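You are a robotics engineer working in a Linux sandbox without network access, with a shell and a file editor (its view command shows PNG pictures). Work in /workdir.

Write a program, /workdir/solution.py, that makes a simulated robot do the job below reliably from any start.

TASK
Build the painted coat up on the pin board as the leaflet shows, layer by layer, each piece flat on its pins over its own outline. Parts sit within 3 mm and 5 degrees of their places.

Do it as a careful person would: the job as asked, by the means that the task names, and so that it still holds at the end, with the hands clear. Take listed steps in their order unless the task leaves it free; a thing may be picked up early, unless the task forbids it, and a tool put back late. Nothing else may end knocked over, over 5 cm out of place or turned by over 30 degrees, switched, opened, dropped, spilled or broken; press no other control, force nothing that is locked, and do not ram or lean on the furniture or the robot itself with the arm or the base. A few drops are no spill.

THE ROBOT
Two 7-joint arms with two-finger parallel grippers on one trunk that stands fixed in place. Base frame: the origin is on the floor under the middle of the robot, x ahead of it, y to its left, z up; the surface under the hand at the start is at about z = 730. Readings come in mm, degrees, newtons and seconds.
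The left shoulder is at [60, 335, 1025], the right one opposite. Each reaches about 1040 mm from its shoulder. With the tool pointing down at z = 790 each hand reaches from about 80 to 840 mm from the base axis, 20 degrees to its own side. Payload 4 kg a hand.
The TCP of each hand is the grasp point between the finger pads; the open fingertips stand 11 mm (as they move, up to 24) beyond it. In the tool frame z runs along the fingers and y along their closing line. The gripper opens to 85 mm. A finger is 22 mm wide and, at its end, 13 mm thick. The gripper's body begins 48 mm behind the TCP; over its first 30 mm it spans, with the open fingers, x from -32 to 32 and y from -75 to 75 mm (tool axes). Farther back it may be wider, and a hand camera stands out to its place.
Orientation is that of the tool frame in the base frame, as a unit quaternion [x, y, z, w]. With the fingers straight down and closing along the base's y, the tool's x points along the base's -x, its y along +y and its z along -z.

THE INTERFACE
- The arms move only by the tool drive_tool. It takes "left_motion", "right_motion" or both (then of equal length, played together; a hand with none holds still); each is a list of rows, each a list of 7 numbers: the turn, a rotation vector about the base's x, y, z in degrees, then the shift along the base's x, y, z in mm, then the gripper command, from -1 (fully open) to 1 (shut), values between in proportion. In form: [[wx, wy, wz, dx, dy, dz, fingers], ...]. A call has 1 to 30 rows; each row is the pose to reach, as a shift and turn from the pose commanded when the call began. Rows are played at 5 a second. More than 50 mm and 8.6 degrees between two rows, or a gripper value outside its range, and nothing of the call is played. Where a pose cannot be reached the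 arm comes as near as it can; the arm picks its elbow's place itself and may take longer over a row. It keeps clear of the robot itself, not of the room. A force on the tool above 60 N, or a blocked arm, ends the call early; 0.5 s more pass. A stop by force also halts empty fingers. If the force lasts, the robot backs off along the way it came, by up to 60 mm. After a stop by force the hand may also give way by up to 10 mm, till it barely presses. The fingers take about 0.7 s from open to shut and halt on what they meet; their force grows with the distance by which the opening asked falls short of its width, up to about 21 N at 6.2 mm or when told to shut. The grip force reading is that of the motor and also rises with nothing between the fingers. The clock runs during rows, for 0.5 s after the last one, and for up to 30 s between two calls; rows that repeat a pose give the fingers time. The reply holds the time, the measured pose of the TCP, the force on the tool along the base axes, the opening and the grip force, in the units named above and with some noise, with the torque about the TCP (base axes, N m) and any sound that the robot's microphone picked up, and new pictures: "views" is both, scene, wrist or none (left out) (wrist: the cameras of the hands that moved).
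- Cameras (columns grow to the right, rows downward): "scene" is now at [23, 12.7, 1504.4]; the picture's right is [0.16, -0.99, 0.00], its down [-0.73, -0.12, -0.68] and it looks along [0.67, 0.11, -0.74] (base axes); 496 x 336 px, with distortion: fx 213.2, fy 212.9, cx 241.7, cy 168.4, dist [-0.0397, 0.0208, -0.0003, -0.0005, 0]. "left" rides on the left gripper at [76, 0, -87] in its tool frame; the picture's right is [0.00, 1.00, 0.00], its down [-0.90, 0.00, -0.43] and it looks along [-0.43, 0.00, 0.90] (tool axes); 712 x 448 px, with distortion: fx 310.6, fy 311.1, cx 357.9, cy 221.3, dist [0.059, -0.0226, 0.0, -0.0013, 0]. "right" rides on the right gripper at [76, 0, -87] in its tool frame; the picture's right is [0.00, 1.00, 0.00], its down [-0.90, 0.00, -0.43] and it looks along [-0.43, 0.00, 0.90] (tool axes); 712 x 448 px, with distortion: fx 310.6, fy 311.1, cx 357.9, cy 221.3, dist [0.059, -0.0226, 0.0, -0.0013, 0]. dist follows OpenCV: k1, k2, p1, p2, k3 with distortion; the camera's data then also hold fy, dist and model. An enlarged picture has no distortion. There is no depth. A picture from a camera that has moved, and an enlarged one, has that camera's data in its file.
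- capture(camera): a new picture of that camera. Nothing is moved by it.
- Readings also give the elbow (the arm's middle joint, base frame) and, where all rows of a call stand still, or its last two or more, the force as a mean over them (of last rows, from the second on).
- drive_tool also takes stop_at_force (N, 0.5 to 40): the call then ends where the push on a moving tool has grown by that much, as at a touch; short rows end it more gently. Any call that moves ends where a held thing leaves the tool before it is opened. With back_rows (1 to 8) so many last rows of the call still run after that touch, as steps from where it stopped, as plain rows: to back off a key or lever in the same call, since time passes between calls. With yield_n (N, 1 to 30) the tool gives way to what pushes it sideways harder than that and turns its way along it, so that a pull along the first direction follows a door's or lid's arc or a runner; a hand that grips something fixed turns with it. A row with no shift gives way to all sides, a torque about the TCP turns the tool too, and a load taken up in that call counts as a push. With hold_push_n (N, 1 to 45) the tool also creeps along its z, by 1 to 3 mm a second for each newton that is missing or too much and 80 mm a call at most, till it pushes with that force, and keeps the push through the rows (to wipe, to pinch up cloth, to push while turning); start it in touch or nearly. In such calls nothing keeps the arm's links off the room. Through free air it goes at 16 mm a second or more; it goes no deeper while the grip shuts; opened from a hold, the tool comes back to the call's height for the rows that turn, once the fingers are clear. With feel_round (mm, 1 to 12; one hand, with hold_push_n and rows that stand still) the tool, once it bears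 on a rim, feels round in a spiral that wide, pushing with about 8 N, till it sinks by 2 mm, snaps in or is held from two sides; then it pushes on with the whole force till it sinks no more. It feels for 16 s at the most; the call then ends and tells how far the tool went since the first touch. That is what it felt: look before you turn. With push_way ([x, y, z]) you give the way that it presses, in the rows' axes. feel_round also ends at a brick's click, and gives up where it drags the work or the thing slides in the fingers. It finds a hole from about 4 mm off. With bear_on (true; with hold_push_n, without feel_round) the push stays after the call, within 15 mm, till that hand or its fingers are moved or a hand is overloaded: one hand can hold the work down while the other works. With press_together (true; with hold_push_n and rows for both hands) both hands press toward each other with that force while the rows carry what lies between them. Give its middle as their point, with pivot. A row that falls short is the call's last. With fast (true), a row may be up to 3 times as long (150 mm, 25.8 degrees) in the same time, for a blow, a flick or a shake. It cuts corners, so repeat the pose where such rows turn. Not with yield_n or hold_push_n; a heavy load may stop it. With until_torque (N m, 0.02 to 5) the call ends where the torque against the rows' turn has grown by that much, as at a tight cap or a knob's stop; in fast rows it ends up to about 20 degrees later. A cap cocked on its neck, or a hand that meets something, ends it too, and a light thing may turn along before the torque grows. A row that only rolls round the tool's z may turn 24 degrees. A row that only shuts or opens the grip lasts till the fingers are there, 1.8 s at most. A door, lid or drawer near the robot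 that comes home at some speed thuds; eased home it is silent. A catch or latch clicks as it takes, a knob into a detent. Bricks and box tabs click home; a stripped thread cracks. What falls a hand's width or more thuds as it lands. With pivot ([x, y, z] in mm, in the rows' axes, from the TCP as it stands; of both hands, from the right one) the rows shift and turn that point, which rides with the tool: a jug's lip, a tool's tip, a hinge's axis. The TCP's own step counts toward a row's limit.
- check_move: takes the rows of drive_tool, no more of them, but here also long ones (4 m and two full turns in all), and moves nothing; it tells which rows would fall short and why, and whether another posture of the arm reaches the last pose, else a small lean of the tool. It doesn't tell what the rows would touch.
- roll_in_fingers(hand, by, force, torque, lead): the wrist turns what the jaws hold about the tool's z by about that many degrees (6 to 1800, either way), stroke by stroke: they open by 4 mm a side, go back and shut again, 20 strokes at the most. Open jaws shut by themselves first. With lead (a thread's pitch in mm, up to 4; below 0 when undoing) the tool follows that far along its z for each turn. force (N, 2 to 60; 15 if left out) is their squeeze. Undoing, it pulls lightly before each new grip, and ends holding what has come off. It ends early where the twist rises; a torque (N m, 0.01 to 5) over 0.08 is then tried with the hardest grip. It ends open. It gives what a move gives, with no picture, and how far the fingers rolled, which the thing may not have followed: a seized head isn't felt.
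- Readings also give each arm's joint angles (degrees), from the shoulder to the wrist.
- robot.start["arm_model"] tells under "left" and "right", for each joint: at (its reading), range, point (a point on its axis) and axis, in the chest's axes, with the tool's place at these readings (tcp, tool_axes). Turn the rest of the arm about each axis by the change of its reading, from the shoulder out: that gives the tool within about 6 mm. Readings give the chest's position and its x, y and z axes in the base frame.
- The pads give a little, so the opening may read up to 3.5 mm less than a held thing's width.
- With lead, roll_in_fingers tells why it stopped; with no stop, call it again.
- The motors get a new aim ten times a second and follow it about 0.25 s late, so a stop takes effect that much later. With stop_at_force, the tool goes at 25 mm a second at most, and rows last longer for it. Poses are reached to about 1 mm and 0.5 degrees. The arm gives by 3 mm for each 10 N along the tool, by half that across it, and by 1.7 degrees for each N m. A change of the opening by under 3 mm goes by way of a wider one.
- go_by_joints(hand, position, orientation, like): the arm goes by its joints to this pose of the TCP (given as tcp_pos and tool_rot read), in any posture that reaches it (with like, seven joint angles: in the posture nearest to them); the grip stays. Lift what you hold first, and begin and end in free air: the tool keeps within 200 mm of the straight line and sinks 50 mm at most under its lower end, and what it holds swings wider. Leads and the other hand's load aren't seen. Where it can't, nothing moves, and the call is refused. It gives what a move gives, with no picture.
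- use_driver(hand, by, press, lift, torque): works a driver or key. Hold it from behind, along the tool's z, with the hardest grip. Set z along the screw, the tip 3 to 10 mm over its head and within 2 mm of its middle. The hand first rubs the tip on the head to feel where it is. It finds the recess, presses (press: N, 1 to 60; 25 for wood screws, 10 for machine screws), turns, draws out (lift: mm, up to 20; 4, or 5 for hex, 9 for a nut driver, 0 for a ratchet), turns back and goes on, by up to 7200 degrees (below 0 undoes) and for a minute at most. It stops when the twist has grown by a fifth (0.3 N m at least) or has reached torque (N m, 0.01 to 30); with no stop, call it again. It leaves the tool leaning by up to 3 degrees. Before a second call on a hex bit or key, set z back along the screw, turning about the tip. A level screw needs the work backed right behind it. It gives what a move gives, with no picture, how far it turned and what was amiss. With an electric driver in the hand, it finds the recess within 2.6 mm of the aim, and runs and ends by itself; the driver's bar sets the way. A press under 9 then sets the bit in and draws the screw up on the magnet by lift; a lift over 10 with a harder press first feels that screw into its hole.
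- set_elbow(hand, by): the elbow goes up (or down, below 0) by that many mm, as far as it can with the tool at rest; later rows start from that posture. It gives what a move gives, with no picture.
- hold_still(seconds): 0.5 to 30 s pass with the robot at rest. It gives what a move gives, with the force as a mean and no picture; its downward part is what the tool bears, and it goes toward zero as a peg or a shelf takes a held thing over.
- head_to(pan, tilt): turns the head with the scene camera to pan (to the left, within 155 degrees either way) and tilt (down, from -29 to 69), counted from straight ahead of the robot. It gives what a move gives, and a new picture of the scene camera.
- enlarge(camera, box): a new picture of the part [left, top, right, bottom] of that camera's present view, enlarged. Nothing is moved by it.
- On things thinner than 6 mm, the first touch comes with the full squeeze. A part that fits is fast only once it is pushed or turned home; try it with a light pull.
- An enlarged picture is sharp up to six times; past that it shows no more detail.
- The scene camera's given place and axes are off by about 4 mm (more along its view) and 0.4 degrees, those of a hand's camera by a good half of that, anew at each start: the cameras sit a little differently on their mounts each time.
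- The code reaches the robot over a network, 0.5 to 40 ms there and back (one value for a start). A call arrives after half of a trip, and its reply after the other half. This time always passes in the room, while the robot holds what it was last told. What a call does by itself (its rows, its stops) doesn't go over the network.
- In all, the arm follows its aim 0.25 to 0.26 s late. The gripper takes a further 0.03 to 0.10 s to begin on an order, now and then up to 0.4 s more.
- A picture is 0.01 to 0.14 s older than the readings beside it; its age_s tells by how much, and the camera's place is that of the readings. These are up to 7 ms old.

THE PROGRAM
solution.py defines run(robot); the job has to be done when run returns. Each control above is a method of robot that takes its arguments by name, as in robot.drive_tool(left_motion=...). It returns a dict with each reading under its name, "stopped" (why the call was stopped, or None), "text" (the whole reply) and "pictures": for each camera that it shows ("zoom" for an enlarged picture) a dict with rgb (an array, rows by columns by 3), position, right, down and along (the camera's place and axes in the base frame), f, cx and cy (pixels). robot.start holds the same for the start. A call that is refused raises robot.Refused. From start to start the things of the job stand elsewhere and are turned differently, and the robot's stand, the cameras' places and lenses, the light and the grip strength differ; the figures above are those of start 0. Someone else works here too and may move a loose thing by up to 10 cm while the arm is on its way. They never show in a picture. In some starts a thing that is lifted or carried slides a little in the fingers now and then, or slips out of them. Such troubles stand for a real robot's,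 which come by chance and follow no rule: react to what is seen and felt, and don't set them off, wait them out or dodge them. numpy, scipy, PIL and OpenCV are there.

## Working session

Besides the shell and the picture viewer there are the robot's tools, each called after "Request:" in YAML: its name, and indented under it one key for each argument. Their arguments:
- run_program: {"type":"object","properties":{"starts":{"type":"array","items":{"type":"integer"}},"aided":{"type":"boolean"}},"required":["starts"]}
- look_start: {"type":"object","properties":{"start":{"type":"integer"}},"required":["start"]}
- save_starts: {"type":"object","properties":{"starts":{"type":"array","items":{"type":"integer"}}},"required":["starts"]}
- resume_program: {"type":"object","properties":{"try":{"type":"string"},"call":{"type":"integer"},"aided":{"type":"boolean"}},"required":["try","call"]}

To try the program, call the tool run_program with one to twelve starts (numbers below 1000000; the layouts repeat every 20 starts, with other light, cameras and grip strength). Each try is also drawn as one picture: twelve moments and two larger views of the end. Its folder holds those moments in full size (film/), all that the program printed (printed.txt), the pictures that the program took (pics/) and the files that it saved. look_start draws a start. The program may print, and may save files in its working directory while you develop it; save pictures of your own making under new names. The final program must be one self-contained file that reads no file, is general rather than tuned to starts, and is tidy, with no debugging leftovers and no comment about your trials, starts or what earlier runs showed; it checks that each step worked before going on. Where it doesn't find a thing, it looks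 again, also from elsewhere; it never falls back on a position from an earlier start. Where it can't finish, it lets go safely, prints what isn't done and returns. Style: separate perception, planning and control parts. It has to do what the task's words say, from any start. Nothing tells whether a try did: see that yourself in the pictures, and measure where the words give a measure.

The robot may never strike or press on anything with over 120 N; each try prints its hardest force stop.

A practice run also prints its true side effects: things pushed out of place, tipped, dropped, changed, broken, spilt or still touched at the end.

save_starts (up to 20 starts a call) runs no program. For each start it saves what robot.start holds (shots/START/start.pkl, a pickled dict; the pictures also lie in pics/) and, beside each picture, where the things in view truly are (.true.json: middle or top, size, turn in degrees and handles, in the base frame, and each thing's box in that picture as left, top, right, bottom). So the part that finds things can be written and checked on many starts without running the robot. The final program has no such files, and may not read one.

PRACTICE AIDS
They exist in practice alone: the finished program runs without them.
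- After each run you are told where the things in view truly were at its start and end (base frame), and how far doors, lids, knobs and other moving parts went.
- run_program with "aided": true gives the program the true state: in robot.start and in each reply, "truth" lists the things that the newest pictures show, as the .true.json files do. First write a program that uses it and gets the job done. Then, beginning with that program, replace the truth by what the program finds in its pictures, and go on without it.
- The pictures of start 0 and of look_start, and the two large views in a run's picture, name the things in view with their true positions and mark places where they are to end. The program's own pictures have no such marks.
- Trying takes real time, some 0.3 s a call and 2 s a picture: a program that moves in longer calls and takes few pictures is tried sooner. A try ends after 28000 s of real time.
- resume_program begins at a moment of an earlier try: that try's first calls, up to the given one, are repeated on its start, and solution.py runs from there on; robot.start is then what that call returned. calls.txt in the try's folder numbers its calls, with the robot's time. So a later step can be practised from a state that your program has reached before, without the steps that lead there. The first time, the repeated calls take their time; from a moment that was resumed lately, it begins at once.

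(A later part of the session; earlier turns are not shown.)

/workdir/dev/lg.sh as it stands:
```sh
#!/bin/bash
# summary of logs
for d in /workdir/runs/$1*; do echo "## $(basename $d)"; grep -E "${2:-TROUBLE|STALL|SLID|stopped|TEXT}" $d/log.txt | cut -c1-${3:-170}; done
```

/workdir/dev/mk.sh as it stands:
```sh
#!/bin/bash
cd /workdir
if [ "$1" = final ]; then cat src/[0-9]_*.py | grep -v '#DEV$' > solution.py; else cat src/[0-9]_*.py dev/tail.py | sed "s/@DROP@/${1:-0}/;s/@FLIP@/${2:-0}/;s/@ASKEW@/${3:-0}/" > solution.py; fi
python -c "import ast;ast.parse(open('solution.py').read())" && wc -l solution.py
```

Request:
run_program:
  starts: [40,41,42,43,44,45,46,47,48,49]
  aided: false

```text
start 40: the program ran to its end; ended at 635 s after 365 calls; force stops 0; side effects: none; picture: runs/033_start40/film.png
truly, at the start (base frame, mm): left olive sleeve middle [457.0, 379.0, 742.0], turned -45.0 degrees; right olive sleeve middle [520.0, 257.0, 742.0], turned -90.0 degrees; olive underlayer middle [520.0, 171.0, 742.0], turned -90.0 degrees; chestnut checked skirt panel middle [525.0, -90.0, 742.0], turned -91.0 degrees; brown checked skirt panel middle [624.0, -335.0, 741.0], turned 160.0 degrees; chestnut bodice middle [435.0, -359.0, 734.0], turned 162.0 degrees; violet collar middle [383.0, 17.0, 742.0], turned 77.0 degrees; cream belt ties middle [647.0, -103.0, 742.0], turned -40.0 degrees; cream belt middle [693.0, -181.0, 742.0], turned -86.0 degrees; pin board middle [530.0, 30.0, 763.0], turned -90.0 degrees; coat work mat middle [540.0, 30.0, 734.0], turned -90.0 degrees; coat leaflet middle [834.0, 1.0, 863.0], turned -92.0 degrees
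truly, at the end (base frame, mm): left olive sleeve middle [553.0, 73.0, 754.0], turned -90.0 degrees; right olive sleeve middle [552.0, -14.0, 754.0], turned -90.0 degrees; olive underlayer middle [535.0, 32.0, 763.0], turned -90.0 degrees; chestnut checked skirt panel middle [498.0, 55.0, 772.0], turned -90.0 degrees; brown checked skirt panel middle [498.0, 10.0, 772.0], turned -90.0 degrees; chestnut bodice middle [571.0, 32.0, 772.0], turned -90.0 degrees; violet collar middle [618.0, 22.0, 772.0], turned -90.0 degrees; cream belt ties middle [505.0, 43.0, 781.0], turned -90.0 degrees; cream belt middle [556.0, 31.0, 781.0], turned -90.0 degrees
right sleeve: the fingers missed it
bodice: it slipped out of the fingers
The coat is built.
calls 365 pictures 116 cpu 106 t [634.5]

start 41: the program ran to its end; ended at 573 s after 333 calls; force stops 0; side effects: none; picture: runs/033_start41/film.png
truly, at the start (base frame, mm): left olive sleeve middle [503.0, 370.0, 734.0], turned -93.0 degrees; right olive sleeve middle [400.0, 241.0, 742.0], turned -163.0 degrees; olive underlayer middle [470.0, 121.0, 742.0], turned -90.0 degrees; chestnut checked skirt panel middle [430.0, -155.0, 742.0], turned -90.0 degrees; brown checked skirt panel middle [412.0, -315.0, 742.0], turned -175.0 degrees; chestnut bodice middle [549.0, -170.0, 742.0], turned -94.0 degrees; violet collar middle [643.0, -343.0, 742.0], turned 77.0 degrees; cream belt ties middle [473.0, -405.0, 739.0], turned 9.0 degrees; cream belt middle [536.0, -343.0, 742.0], turned -36.0 degrees; pin board middle [480.0, -20.0, 763.0], turned -90.0 degrees; coat work mat middle [490.0, -20.0, 734.0], turned -90.0 degrees; coat leaflet middle [780.0, 22.0, 863.0], turned -88.0 degrees
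truly, at the end (base frame, mm): left olive sleeve middle [502.0, 23.0, 754.0], turned -90.0 degrees; right olive sleeve middle [501.0, -63.0, 754.0], turned -90.0 degrees; olive underlayer middle [484.0, -18.0, 763.0], turned -90.0 degrees; chestnut checked skirt panel middle [446.0, 4.0, 772.0], turned -90.0 degrees; brown checked skirt panel middle [447.0, -41.0, 772.0], turned -90.0 degrees; chestnut bodice middle [520.0, -18.0, 772.0], turned -89.0 degrees; violet collar middle [567.0, -28.0, 772.0], turned -90.0 degrees; cream belt ties middle [454.0, -7.0, 781.0], turned -90.0 degrees; cream belt middle [505.0, -20.0, 781.0], turned -90.0 degrees
chestnut skirt panel: it slipped out of the fingers
The coat is built.
calls 333 pictures 113 cpu 100 t [572.9]

start 42: the program ran to its end; ended at 602 s after 330 calls; force stops 0; side effects: none; picture: runs/033_start42/film.png
truly, at the start (base frame, mm): left olive sleeve middle [413.0, 327.0, 742.0], turned -70.0 degrees; right olive sleeve middle [480.0, 470.0, 738.0], turned 67.0 degrees; olive underlayer middle [429.0, 218.0, 742.0], turned 81.0 degrees; chestnut checked skirt panel middle [484.0, -215.0, 742.0], turned -86.0 degrees; brown checked skirt panel middle [430.0, -132.0, 742.0], turned -90.0 degrees; chestnut bodice middle [624.0, -130.0, 742.0], turned -80.0 degrees; violet collar middle [342.0, -264.0, 742.0], turned 167.0 degrees; cream belt ties middle [425.0, -344.0, 734.0], turned -5.0 degrees; cream belt middle [508.0, -309.0, 734.0], turned -174.0 degrees; pin board middle [480.0, 80.0, 763.0], turned -90.0 degrees; coat work mat middle [490.0, 80.0, 734.0], turned -90.0 degrees; coat leaflet middle [795.0, 54.0, 863.0], turned -88.0 degrees
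truly, at the end (base frame, mm): left olive sleeve middle [501.0, 123.0, 754.0], turned -90.0 degrees; right olive sleeve middle [501.0, 37.0, 754.0], turned -90.0 degrees; olive underlayer middle [484.0, 82.0, 763.0], turned -90.0 degrees; chestnut checked skirt panel middle [447.0, 105.0, 772.0], turned -90.0 degrees; brown checked skirt panel middle [447.0, 59.0, 772.0], turned -90.0 degrees; chestnut bodice middle [521.0, 82.0, 772.0], turned -90.0 degrees; violet collar middle [567.0, 72.0, 772.0], turned -90.0 degrees; cream belt ties middle [454.0, 93.0, 781.0], turned -90.0 degrees; cream belt middle [505.0, 80.0, 781.0], turned -90.0 degrees
The coat is built.
calls 330 pictures 108 cpu 95 t [602.2]

start 43: the program ran to its end; ended at 581 s after 328 calls; force stops 0; side effects: none; picture: runs/033_start43/film.png
truly, at the start (base frame, mm): left olive sleeve middle [549.0, 335.0, 742.0], turned 35.0 degrees; right olive sleeve middle [570.0, 207.0, 742.0], turned -90.0 degrees; olive underlayer middle [639.0, 136.0, 742.0], turned 89.0 degrees; chestnut checked skirt panel middle [530.0, -155.0, 742.0], turned -90.0 degrees; brown checked skirt panel middle [461.0, -336.0, 742.0], turned -14.0 degrees; chestnut bodice middle [689.0, -349.0, 742.0], turned 162.0 degrees; violet collar middle [703.0, -265.0, 742.0], turned -19.0 degrees; cream belt ties middle [557.0, -391.0, 740.0], turned 14.0 degrees; cream belt middle [739.0, -141.0, 742.0], turned 102.0 degrees; pin board middle [580.0, -20.0, 763.0], turned -90.0 degrees; coat work mat middle [590.0, -20.0, 734.0], turned -90.0 degrees
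truly, at the end (base frame, mm): left olive sleeve middle [602.0, 23.0, 754.0], turned -90.0 degrees; right olive sleeve middle [602.0, -64.0, 754.0], turned -91.0 degrees; olive underlayer middle [584.0, -18.0, 763.0], turned -90.0 degrees; chestnut checked skirt panel middle [547.0, 4.0, 772.0], turned -90.0 degrees; brown checked skirt panel middle [547.0, -41.0, 772.0], turned -90.0 degrees; chestnut bodice middle [621.0, -18.0, 772.0], turned -90.0 degrees; violet collar middle [668.0, -27.0, 772.0], turned -90.0 degrees; cream belt ties middle [554.0, -7.0, 781.0], turned -90.0 degrees; cream belt middle [605.0, -20.0, 781.0], turned -90.0 degrees
right sleeve: the fingers missed it
The coat is built.
calls 328 pictures 112 cpu 99 t [581.2]

start 44: the program ran to its end; ended at 552 s after 315 calls; force stops 0; side effects: none; picture: runs/033_start44/film.png
truly, at the start (base frame, mm): left olive sleeve middle [431.0, 219.0, 742.0], turned 39.0 degrees; right olive sleeve middle [420.0, 107.0, 742.0], turned -90.0 degrees; olive underlayer middle [420.0, 21.0, 742.0], turned -90.0 degrees; chestnut checked skirt panel middle [380.0, -255.0, 742.0], turned -90.0 degrees; brown checked skirt panel middle [380.0, -332.0, 742.0], turned -90.0 degrees; chestnut bodice middle [472.0, -499.0, 739.0], turned 93.0 degrees; violet collar middle [436.0, -416.0, 742.0], turned -171.0 degrees; cream belt ties middle [544.0, -266.0, 742.0], turned 146.0 degrees; cream belt middle [597.0, -406.0, 742.0], turned 121.0 degrees; pin board middle [430.0, -120.0, 763.0], turned -90.0 degrees; coat work mat middle [440.0, -120.0, 734.0], turned -90.0 degrees; coat leaflet middle [760.0, -129.0, 863.0], turned -92.0 degrees
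truly, at the end (base frame, mm): left olive sleeve middle [452.0, -77.0, 754.0], turned -90.0 degrees; right olive sleeve middle [451.0, -163.0, 754.0], turned -90.0 degrees; olive underlayer middle [434.0, -118.0, 763.0], turned -90.0 degrees; chestnut checked skirt panel middle [397.0, -95.0, 772.0], turned -90.0 degrees; brown checked skirt panel middle [397.0, -140.0, 772.0], turned -90.0 degrees; chestnut bodice middle [471.0, -119.0, 772.0], turned -90.0 degrees; violet collar middle [518.0, -127.0, 772.0], turned -90.0 degrees; cream belt ties middle [404.0, -107.0, 781.0], turned -90.0 degrees; cream belt middle [456.0, -119.0, 781.0], turned -90.0 degrees; pan tray leaflet middle [806.0, 590.0, 1123.0], turned 90.0 degrees
The coat is built.
calls 315 pictures 112 cpu 96 t [552.3]

start 45: the program ran to its end; ended at 634 s after 365 calls; force stops 0; side effects: none; picture: runs/033_start45/film.png
truly, at the start (base frame, mm): left olive sleeve middle [367.0, 399.0, 741.0], turned 23.0 degrees; right olive sleeve middle [523.0, 285.0, 742.0], turned 56.0 degrees; olive underlayer middle [420.0, 171.0, 742.0], turned -90.0 degrees; chestnut checked skirt panel middle [401.0, -86.0, 742.0], turned -91.0 degrees; brown checked skirt panel middle [291.0, -326.0, 742.0], turned -174.0 degrees; chestnut bodice middle [525.0, -230.0, 742.0], turned -90.0 degrees; violet collar middle [471.0, -216.0, 742.0], turned -103.0 degrees; cream belt ties middle [436.0, -301.0, 742.0], turned 80.0 degrees; cream belt middle [616.0, -266.0, 741.0], turned -41.0 degrees; pin board middle [430.0, 30.0, 763.0], turned -90.0 degrees; coat work mat middle [440.0, 30.0, 734.0], turned -90.0 degrees; coat leaflet middle [759.0, 71.0, 863.0], turned -88.0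 degrees
truly, at the end (base frame, mm): left olive sleeve middle [452.0, 72.0, 754.0], turned -90.0 degrees; right olive sleeve middle [450.0, -14.0, 754.0], turned -90.0 degrees; olive underlayer middle [434.0, 32.0, 763.0], turned -90.0 degrees; chestnut checked skirt panel middle [397.0, 54.0, 772.0], turned -90.0 degrees; brown checked skirt panel middle [397.0, 9.0, 772.0], turned -90.0 degrees; chestnut bodice middle [471.0, 32.0, 772.0], turned -90.0 degrees; violet collar middle [517.0, 22.0, 772.0], turned -90.0 degrees; cream belt ties middle [404.0, 43.0, 781.0], turned -90.0 degrees; cream belt middle [455.0, 30.0, 781.0], turned -89.0 degrees
brown skirt panel: it slipped out of the fingers
belt ties: it slipped out of the fingers
The coat is built.
calls 365 pictures 119 cpu 104 t [634.2]

start 46: the program ran to its end; ended at 666 s after 355 calls; force stops 0; side effects: none; picture: runs/033_start46/film.png
truly, at the start (base frame, mm): left olive sleeve middle [392.0, 426.0, 742.0], turned 144.0 degrees; right olive sleeve middle [537.0, 342.0, 742.0], turned -104.0 degrees; olive underlayer middle [507.0, 231.0, 742.0], turned 94.0 degrees; chestnut checked skirt panel middle [380.0, -55.0, 742.0], turned -90.0 degrees; brown checked skirt panel middle [380.0, -132.0, 742.0], turned -90.0 degrees; chestnut bodice middle [609.0, -203.0, 742.0], turned 7.0 degrees; violet collar middle [544.0, -264.0, 742.0], turned 31.0 degrees; cream belt ties middle [437.0, -261.0, 742.0], turned -113.0 degrees; cream belt middle [576.0, 1.0, 742.0], turned 119.0 degrees; pin board middle [430.0, 80.0, 763.0], turned -90.0 degrees; coat work mat middle [440.0, 80.0, 734.0], turned -90.0 degrees; coat leaflet middle [763.0, 68.0, 863.0], turned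 -81.0 degrees
truly, at the end (base frame, mm): left olive sleeve middle [451.0, 122.0, 754.0], turned -90.0 degrees; right olive sleeve middle [451.0, 36.0, 754.0], turned -90.0 degrees; olive underlayer middle [434.0, 82.0, 763.0], turned -90.0 degrees; chestnut checked skirt panel middle [397.0, 103.0, 772.0], turned -90.0 degrees; brown checked skirt panel middle [397.0, 59.0, 772.0], turned -90.0 degrees; chestnut bodice middle [471.0, 81.0, 772.0], turned -89.0 degrees; violet collar middle [517.0, 72.0, 772.0], turned -90.0 degrees; cream belt ties middle [403.0, 92.0, 781.0], turned -90.0 degrees; cream belt middle [455.0, 80.0, 781.0], turned -90.0 degrees
left sleeve: it slipped out of the fingers
right sleeve: it slipped out of the fingers
The coat is built.
calls 355 pictures 122 cpu 108 t [665.9]

start 47: the program ran to its end; ended at 698 s after 369 calls; force stops 0; side effects: none; picture: runs/033_start47/film.png
truly, at the start (base frame, mm): left olive sleeve middle [455.0, 336.0, 742.0], turned -32.0 degrees; right olive sleeve middle [430.0, 204.0, 742.0], turned 94.0 degrees; olive underlayer middle [470.0, 121.0, 742.0], turned -90.0 degrees; chestnut checked skirt panel middle [461.0, -213.0, 742.0], turned 103.0 degrees; brown checked skirt panel middle [442.0, -292.0, 742.0], turned 93.0 degrees; chestnut bodice middle [670.0, -287.0, 741.0], turned -151.0 degrees; violet collar middle [330.0, -71.0, 742.0], turned -61.0 degrees; cream belt ties middle [516.0, -435.0, 734.0], turned 116.0 degrees; cream belt middle [337.0, -303.0, 742.0], turned -68.0 degrees; pin board middle [480.0, -20.0, 763.0], turned -90.0 degrees; coat work mat middle [490.0, -20.0, 734.0], turned -90.0 degrees; coat leaflet middle [789.0, 18.0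, 863.0], turned -88.0 degrees
truly, at the end (base frame, mm): left olive sleeve middle [502.0, 22.0, 754.0], turned -90.0 degrees; right olive sleeve middle [501.0, -64.0, 754.0], turned -90.0 degrees; olive underlayer middle [484.0, -18.0, 763.0], turned -90.0 degrees; chestnut checked skirt panel middle [447.0, 5.0, 772.0], turned -90.0 degrees; brown checked skirt panel middle [447.0, -41.0, 772.0], turned -90.0 degrees; chestnut bodice middle [521.0, -18.0, 772.0], turned -89.0 degrees; violet collar middle [568.0, -28.0, 772.0], turned -90.0 degrees; cream belt ties middle [454.0, -7.0, 781.0], turned -91.0 degrees; cream belt middle [506.0, -20.0, 781.0], turned -90.0 degrees
chestnut skirt panel: a finger met something beside it
belt: it slipped out of the fingers
The coat is built.
calls 369 pictures 123 cpu 124 t [698.1]

start 48: the program ran to its end; ended at 557 s after 316 calls; force stops 0; side effects: none; picture: runs/033_start48/film.png
truly, at the start (base frame, mm): left olive sleeve middle [415.0, 232.0, 742.0], turned 11.0 degrees; right olive sleeve middle [420.0, 107.0, 742.0], turned -90.0 degrees; olive underlayer middle [420.0, 21.0, 742.0], turned -90.0 degrees; chestnut checked skirt panel middle [469.0, -295.0, 742.0], turned -120.0 degrees; brown checked skirt panel middle [563.0, -416.0, 742.0], turned 68.0 degrees; chestnut bodice middle [579.0, -197.0, 742.0], turned -90.0 degrees; violet collar middle [373.0, -346.0, 742.0], turned -106.0 degrees; cream belt ties middle [362.0, -477.0, 741.0], turned -41.0 degrees; cream belt middle [329.0, -254.0, 742.0], turned -68.0 degrees; pin board middle [430.0, -120.0, 763.0], turned -90.0 degrees; coat work mat middle [440.0, -120.0, 734.0], turned -90.0 degrees; coat leaflet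 middle [749.0, -124.0, 863.0], turned -98.0 degrees
truly, at the end (base frame, mm): left olive sleeve middle [453.0, -77.0, 754.0], turned -90.0 degrees; right olive sleeve middle [453.0, -163.0, 754.0], turned -90.0 degrees; olive underlayer middle [435.0, -117.0, 763.0], turned -90.0 degrees; chestnut checked skirt panel middle [398.0, -95.0, 772.0], turned -90.0 degrees; brown checked skirt panel middle [398.0, -141.0, 772.0], turned -90.0 degrees; chestnut bodice middle [471.0, -117.0, 772.0], turned -90.0 degrees; violet collar middle [519.0, -127.0, 772.0], turned -90.0 degrees; cream belt ties middle [405.0, -107.0, 781.0], turned -90.0 degrees; cream belt middle [457.0, -119.0, 781.0], turned -90.0 degrees; pan tray leaflet middle [806.0, 590.0, 1123.0], turned 90.0 degrees
The coat is built.
calls 316 pictures 108 cpu 94 t [557.4]

start 49: the program ran to its end; ended at 567 s after 336 calls; force stops 0; side effects: none; picture: runs/033_start49/film.png
truly, at the start (base frame, mm): left olive sleeve middle [331.0, 454.0, 740.0], turned -54.0 degrees; right olive sleeve middle [370.0, 307.0, 742.0], turned -90.0 degrees; olive underlayer middle [370.0, 221.0, 742.0], turned -90.0 degrees; chestnut checked skirt panel middle [330.0, -55.0, 742.0], turned -90.0 degrees; brown checked skirt panel middle [330.0, -132.0, 742.0], turned -90.0 degrees; chestnut bodice middle [545.0, -182.0, 742.0], turned 16.0 degrees; violet collar middle [504.0, -87.0, 742.0], turned -114.0 degrees; cream belt ties middle [461.0, -324.0, 734.0], turned -155.0 degrees; cream belt middle [353.0, -264.0, 742.0], turned -35.0 degrees; coat leaflet middle [709.0, 164.0, 863.0], turned -98.0 degrees; pin board middle [380.0, 80.0, 763.0], turned -90.0 degrees;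 coat work mat middle [390.0, 80.0, 734.0], turned -90.0 degrees
truly, at the end (base frame, mm): left olive sleeve middle [402.0, 123.0, 754.0], turned -90.0 degrees; right olive sleeve middle [402.0, 36.0, 754.0], turned -90.0 degrees; olive underlayer middle [384.0, 82.0, 763.0], turned -90.0 degrees; chestnut checked skirt panel middle [347.0, 104.0, 772.0], turned -90.0 degrees; brown checked skirt panel middle [348.0, 59.0, 772.0], turned -90.0 degrees; chestnut bodice middle [421.0, 82.0, 772.0], turned -90.0 degrees; violet collar middle [468.0, 73.0, 772.0], turned -90.0 degrees; cream belt ties middle [355.0, 93.0, 781.0], turned -90.0 degrees; cream belt middle [406.0, 81.0, 781.0], turned -90.0 degrees
The coat is built.
calls 336 pictures 110 cpu 95 t [566.9]
```

View /workdir/runs/033_start47/film.png

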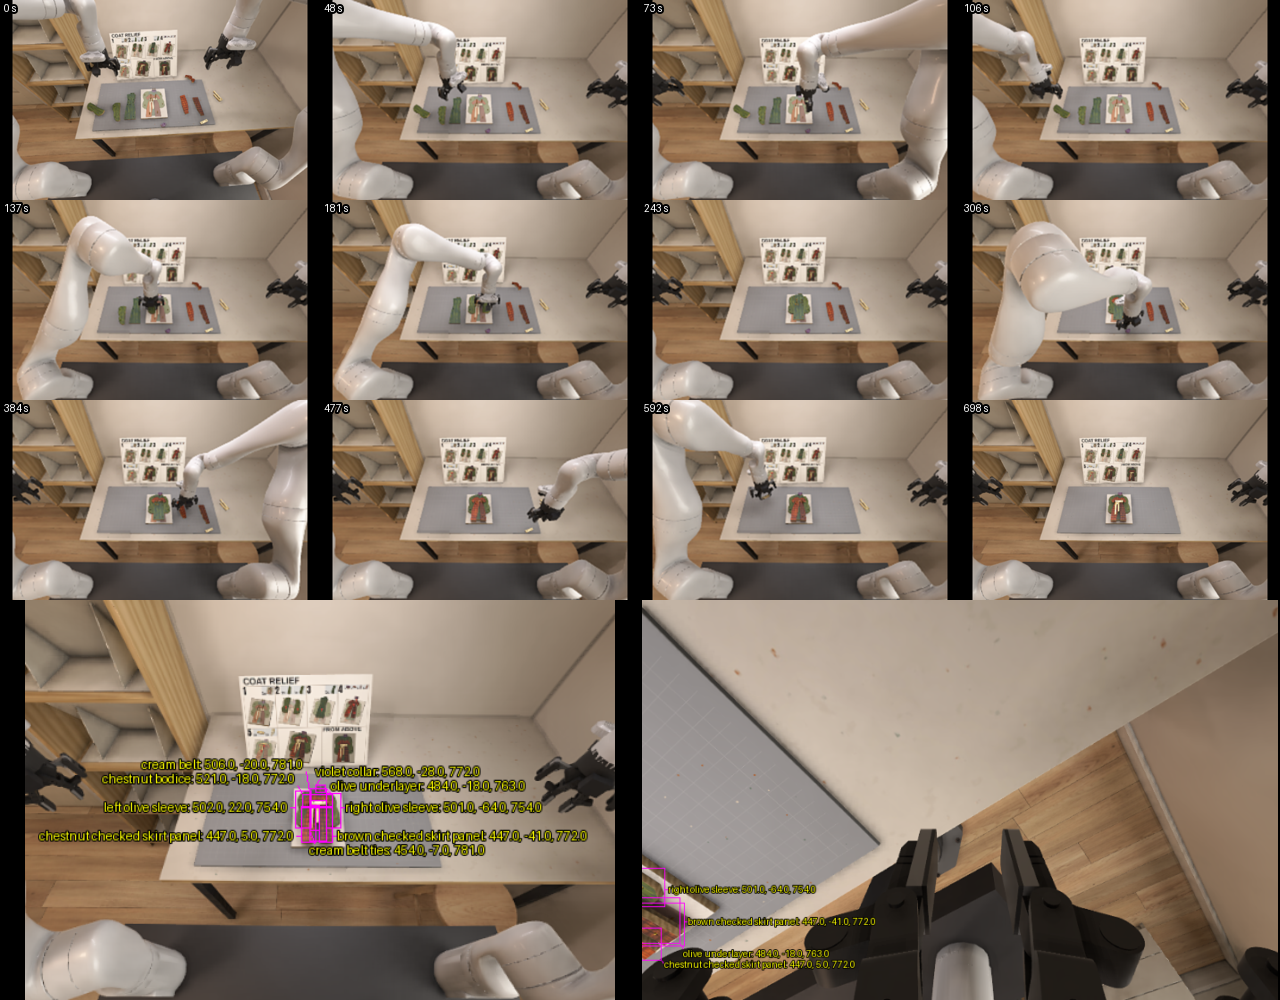

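```bash
cd /workdir && dev/lg.sh 033 "TROUBLE|STALL|stopped|TEXT|untangled|drag|lay_down|pressed" 170; ls runs/033_start47 | grep -v jpg
```

```text
## 033_start40
[76] TROUBLE right sleeve the fingers missed it 
[102]    STALL right sleeve 0 11.0 9.37
[162] stopped stopped in row 15 (right hand): the held thing left the tool; the commanded pose is now th [-1.2, 3.0, -0.5] [ 570.4 -108.4  829.6]
[162] TROUBLE bodice it slipped out of the fingers 
## 033_start41
[191] stopped stopped in row 10 (right hand): the held thing left the tool; the commanded pose is now th [0.6, 0.3, 0.4] [ 428.5 -154.4  831.4]
[191] TROUBLE chestnut skirt panel it slipped out of the fingers 
## 033_start42
[187]    STALL collar 0 11.0 11.01
## 033_start43
[72] TROUBLE right sleeve the fingers missed it 
[189]    STALL collar 0 11.0 9.61
## 033_start44
## 033_start45
[228] stopped stopped in row 11 (left hand): the held thing left the tool; the commanded pose is now the [1.1, -1.2, -0.1] [ 335.96 -124.89  840.  ]
[228] TROUBLE brown skirt panel it slipped out of the fingers 
[305] stopped stopped in row 14 (right hand): the held thing left the tool; the commanded pose is now th [-0.9, 0.8, 0.8] [ 454.1 -223.4  831. ]
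[305] TROUBLE belt ties it slipped out of the fingers 
[331]    STALL belt ties 0 11.0 13.4
## 033_start46
[42] stopped stopped in row 10 (left hand): the held thing left the tool; the commanded pose is now the [0.5, -0.6, -0.4] [416.33 454.47 810.52]
[42] TROUBLE left sleeve it slipped out of the fingers 
[83] stopped stopped in row 10 (left hand): the held thing left the tool; the commanded pose is now the [0.2, 0.1, 0.9] [515.33 347.77 803.02]
[83] TROUBLE right sleeve it slipped out of the fingers 
## 033_start47
[190] stopped stopped in row 7 (right hand): the force on the tool changed by as much as was asked; the  [0.3, -0.7, 0.6] [ 461.5 -212.   768.1]
[190] TROUBLE chestnut skirt panel a finger met something beside it 
[263] stopped stopped in row 8 (right hand): the held thing left the tool; the commanded pose is now the [-1.5, 1.9, 1.1] [ 428.9 -211.3  832. ]
[263] TROUBLE belt it slipped out of the fingers 
[285] lay_down [515.81 180.33 736.98] [685.78  48.17 762.29 251.79  55.08 -18.2 ] slant 70.0 drop 0.0
## 033_start48
[109]    STALL underlayer 0 29.0 28.07
[174]    STALL collar 0 11.0 11.13
## 033_start49
calls.txt
film
film.png
log.txt
pics
printed.txt
rec.pkl
solution.py
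views.pkl
```

```bash
cd /workdir && grep -E "^\[(18[0-9]|19[0-9]|20[0-3])\]" runs/033_start47/log.txt | cut -c1-200; echo; grep -E "^\[(26[0-9]|27[0-9]|28[0-9]|29[0-9])\]" runs/033_start47/log.txt | cut -c1-200; echo; grep -E "^\[(6[5-9]|7[0-9]|8[0-9])\]" runs/033_start40/log.txt | cut -c1-200
```

```text
[183] look_over {'chestnut skirt panel': 0.9, 'brown skirt panel': 0.82, 'belt': 0.7, 'belt ties': 0.37}
[184]       steadied 0.93 0.93 [ 0.03  0.05  0.63  0.14 -0.58  0.05]
[184]    measure #47 chestnut skirt panel q 0.93 seen 1.00 [ 463.47 -211.45  745.98] tilt 0.0
[184]    marks 682
[184] grasp right 37.38 5.0 0.66 [419.69  17.   761.91 163.65  -0.    -0.01] [514.05  41.19 791.91 306.84  -0.    -0.  ]
[186]       steadied 0.91 0.9 [ 0.19  0.01  0.58 -0.18 -0.27 -0.  ]
[186]    measure #48 chestnut skirt panel q 0.90 seen 1.00 [ 463.24 -211.43  746.  ] tilt 0.0
[186]    marks 702
[189]    settle [-0.26  0.41 -0.27 -0.   -0.1   0.15] 2
[190] stopped stopped in row 7 (right hand): the force on the tool changed by as much as was asked; the  [0.3, -0.7, 0.6] [ 461.5 -212.   768.1]
[190] TROUBLE chestnut skirt panel a finger met something beside it 
[190] ===== chestnut skirt panel 1
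[193] look_over {'chestnut skirt panel': 0.92, 'brown skirt panel': 0.86, 'belt': 0.76}
[194]       steadied 0.97 0.94 [-0.14  0.26 -0.55 -0.45 -0.49 -0.2 ]
[194]    measure #49 chestnut skirt panel q 0.94 seen 1.00 [ 481.03 -159.09  745.95] tilt 0.0
[194]    marks 541
[194] grasp right 36.99 5.0 2.1 [442.35  22.98 761.93 166.77  -0.03   0.01] [521.37  40.14 791.96 307.89  -0.    -0.  ]
[196]       steadied 0.93 0.92 [-0.05  0.01  0.21 -0.35 -0.41 -0.  ]
[196]    measure #50 chestnut skirt panel q 0.92 seen 1.00 [ 480.91 -159.93  745.97] tilt 0.0
[196]    marks 727
[197]    settle [ 0.23 -0.18 -0.96  0.12 -0.02 -0.05] 0
[198]    at grasp [-0.97  0.02 -0.26  0.12 -0.02 -0.05] 47.4
[199]    gripped 36.99 36.6
[200]       steadied 0.93 0.92 [ 0.08  0.03  0.25 -0.13 -0.13 -0.01]
[200]    in_hand #51 chestnut skirt panel q 0.92 seen 0.85 [ 481.36 -160.88  746.  ] tilt 0.0 [ 0.45 -0.95  0.03 -0.01  0.04  0.07] 36.6 

[260]    gripped 46.7 46.1
[261]       steadied 0.95 0.94 [ 0.73  0.35  0.7  -0.06 -0.06  0.1 ]
[261]    in_hand #69 belt q 0.94 seen 0.77 [ 335.87 -303.34  745.99] tilt 0.0 [-0.64  0.23  0.01 -0.    0.01  0.16] 46.1 
[263] stopped stopped in row 8 (right hand): the held thing left the tool; the commanded pose is now the [-1.5, 1.9, 1.1] [ 428.9 -211.3  832. ]
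[263] TROUBLE belt it slipped out of the fingers 
[263] ===== belt 1
[266] look_over {}
[267]       steadied 0.04 0.03 [ -0.1    4.36  -0.04 -44.23  -6.39   8.09]
[267]    measure #70 belt q 0.04 seen 1.00 [ 427.54 -212.4   745.94] tilt 44.6
[267]       hue -0.01
[269] scan [ 425.47 -212.77  745.98] [array([ 370., -288.,  746.]), array([397., -44., 758.]), array([561., -98., 746.]), array([580., -26., 758.]), array([384.,  14., 758.]), array([511., -98., 746.]
[277]       body 16 [(np.float64(0.9618291361478261), np.float64(1.19918580344921)), (np.float64(0.9621696926920629), np.float64(1.211617111996059))]
[277]    body #71 belt BACK q 0.96 seen 1.00 [ 369.73 -288.27  746.98] tilt 0.4 [ 369.84 -288.4   745.98]
[277]    body #72 belt BACK q 0.96 seen 1.00 [ 369.73 -288.27  746.98] tilt 0.4 [ 369.84 -288.4   745.98]
[277]    body #73 belt BACK q 0.96 seen 1.00 [ 369.73 -288.27  746.98] tilt 0.4 [ 369.84 -288.4   745.98]
[277]    body #74 belt BACK q 0.96 seen 1.00 [ 369.73 -288.27  746.98] tilt 0.4 [ 369.84 -288.4   745.98]
[277] grasp right 13.8 5.0 3.56 [315.52   6.77 763.59 102.53  50.6   11.73] [551.62  36.18 801.58 233.89 -42.01  30.64]
[282]    settle [ 0.12 -0.4   0.79 -0.35  0.03 -0.13] 3
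[283]    at grasp [-0.28 -0.6  -0.71 -0.35  0.03 -0.13] 23.6
[284]    gripped 13.8 12.7
[285] lay_down [515.81 180.33 736.98] [685.78  48.17 762.29 251.79  55.08 -18.2 ] slant 70.0 drop 0.0
[291] ===== belt 2
[296] look_over {'belt': 0.73}
[297]       steadied 1.0 1.0 [-0.02 -0.06 -0.21  0.16 -0.07 -0.02]
[297]    measure #75 belt q 1.00 seen 1.00 [515.75 178.56 745.97] tilt 0.0
[297]       hue -0.1
[297]    marks 19
[297] grasp left 46.7 5.0 1.51 [482.17 -18.86 760.68 228.96   0.     0.  ] [569.68 -38.46 799.69 220.03  -0.     0.  ]
[299]       steadied 1.0 0.99 [ 0.01  0.02  0.03 -0.42  0.29  0.1 ]
[299]    measure #76 belt q 0.99 seen 1.00 [515.77 178.45 745.98] tilt 0.0
[299]       hue -0.02
[299]    marks 22

[65]       steadied 0.94 0.93 [-0.03 -0.04  0.35  0.36 -0.44 -0.04]
[65]    measure #10 right sleeve q 0.93 seen 1.00 [515.14 260.11 746.42] tilt 0.0
[65]    marks 355
[65] grasp left 45.22 5.0 1.76 [443.79 -10.08 761.35 190.     0.    -0.01] [583.34 -36.71 773.35 216.54  -0.     0.  ]
[67]       steadied 0.95 0.94 [-0.07 -0.01  0.14 -0.02 -0.32 -0.03]
[67]    measure #11 right sleeve q 0.94 seen 1.00 [514.93 259.83 746.41] tilt 0.0
[67]    marks 317
[73]    settle [-0.4   0.6   0.06 -0.   -0.02  0.01] 4
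[74]    at grasp [ 0.9  -0.6   0.46 -0.   -0.14  0.01] 55.6
[75]    gripped 45.22 35.8
[76] TROUBLE right sleeve the fingers missed it 
[76] ===== right sleeve 1
[79] look_over {'right sleeve': 0.94, 'underlayer': 0.7}
[80]       steadied 0.96 0.96 [ 0.09  0.1  -0.28 -0.3  -0.02  0.  ]
[80]    measure #12 right sleeve q 0.96 seen 1.00 [583.28 276.18 746.41] tilt 0.0
[80]    marks 346
[80] grasp left 45.95 5.0 2.01 [490.94  -7.3  761.25 186.95  -0.02   0.03] [568.85 -37.8  773.25 216.14  -0.     0.  ]
[82]       steadied 0.94 0.94 [ 0.06 -0.01  0.26  0.19 -0.08 -0.  ]
[82]    measure #13 right sleeve q 0.94 seen 0.92 [583.09 276.07 746.43] tilt 0.0
[82]    marks 353
[84]    settle [-0.36 -0.34  0.19  0.    0.12 -0.03] 1
[85]    at grasp [-0.06  0.66 -0.21  0.    0.12 -0.03] 55.6
[86]    gripped 45.95 46.0
[87]       steadied 0.95 0.95 [-0.05 -0.02  0.12 -0.   -0.19 -0.01]
[87]    in_hand #14 right sleeve q 0.95 seen 0.69 [582.88 276.1  746.43] tilt 0.0 [-0.21  0.03  0.   -0.   -0.02 -0.02] 46.0 
```

```bash
cd /workdir && dev/mk.sh final && python dev/lint.py && grep -nE "note\(|show\(|DEV|pickle|open\(|truth" solution.py; cp solution.py bak/034_final.py; md5sum solution.py
```

```text
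2173 solution.py
unused ['_', 'run']
undefined []
1198:def is_open(pinch, poses, obstacles):
1213:    blocked = {id(pinch) for pinch in pinches(face) if not is_open(pinch, poses, obstacles)}
bb971579f722fa1bfef9ff33010c2954  solution.py
```

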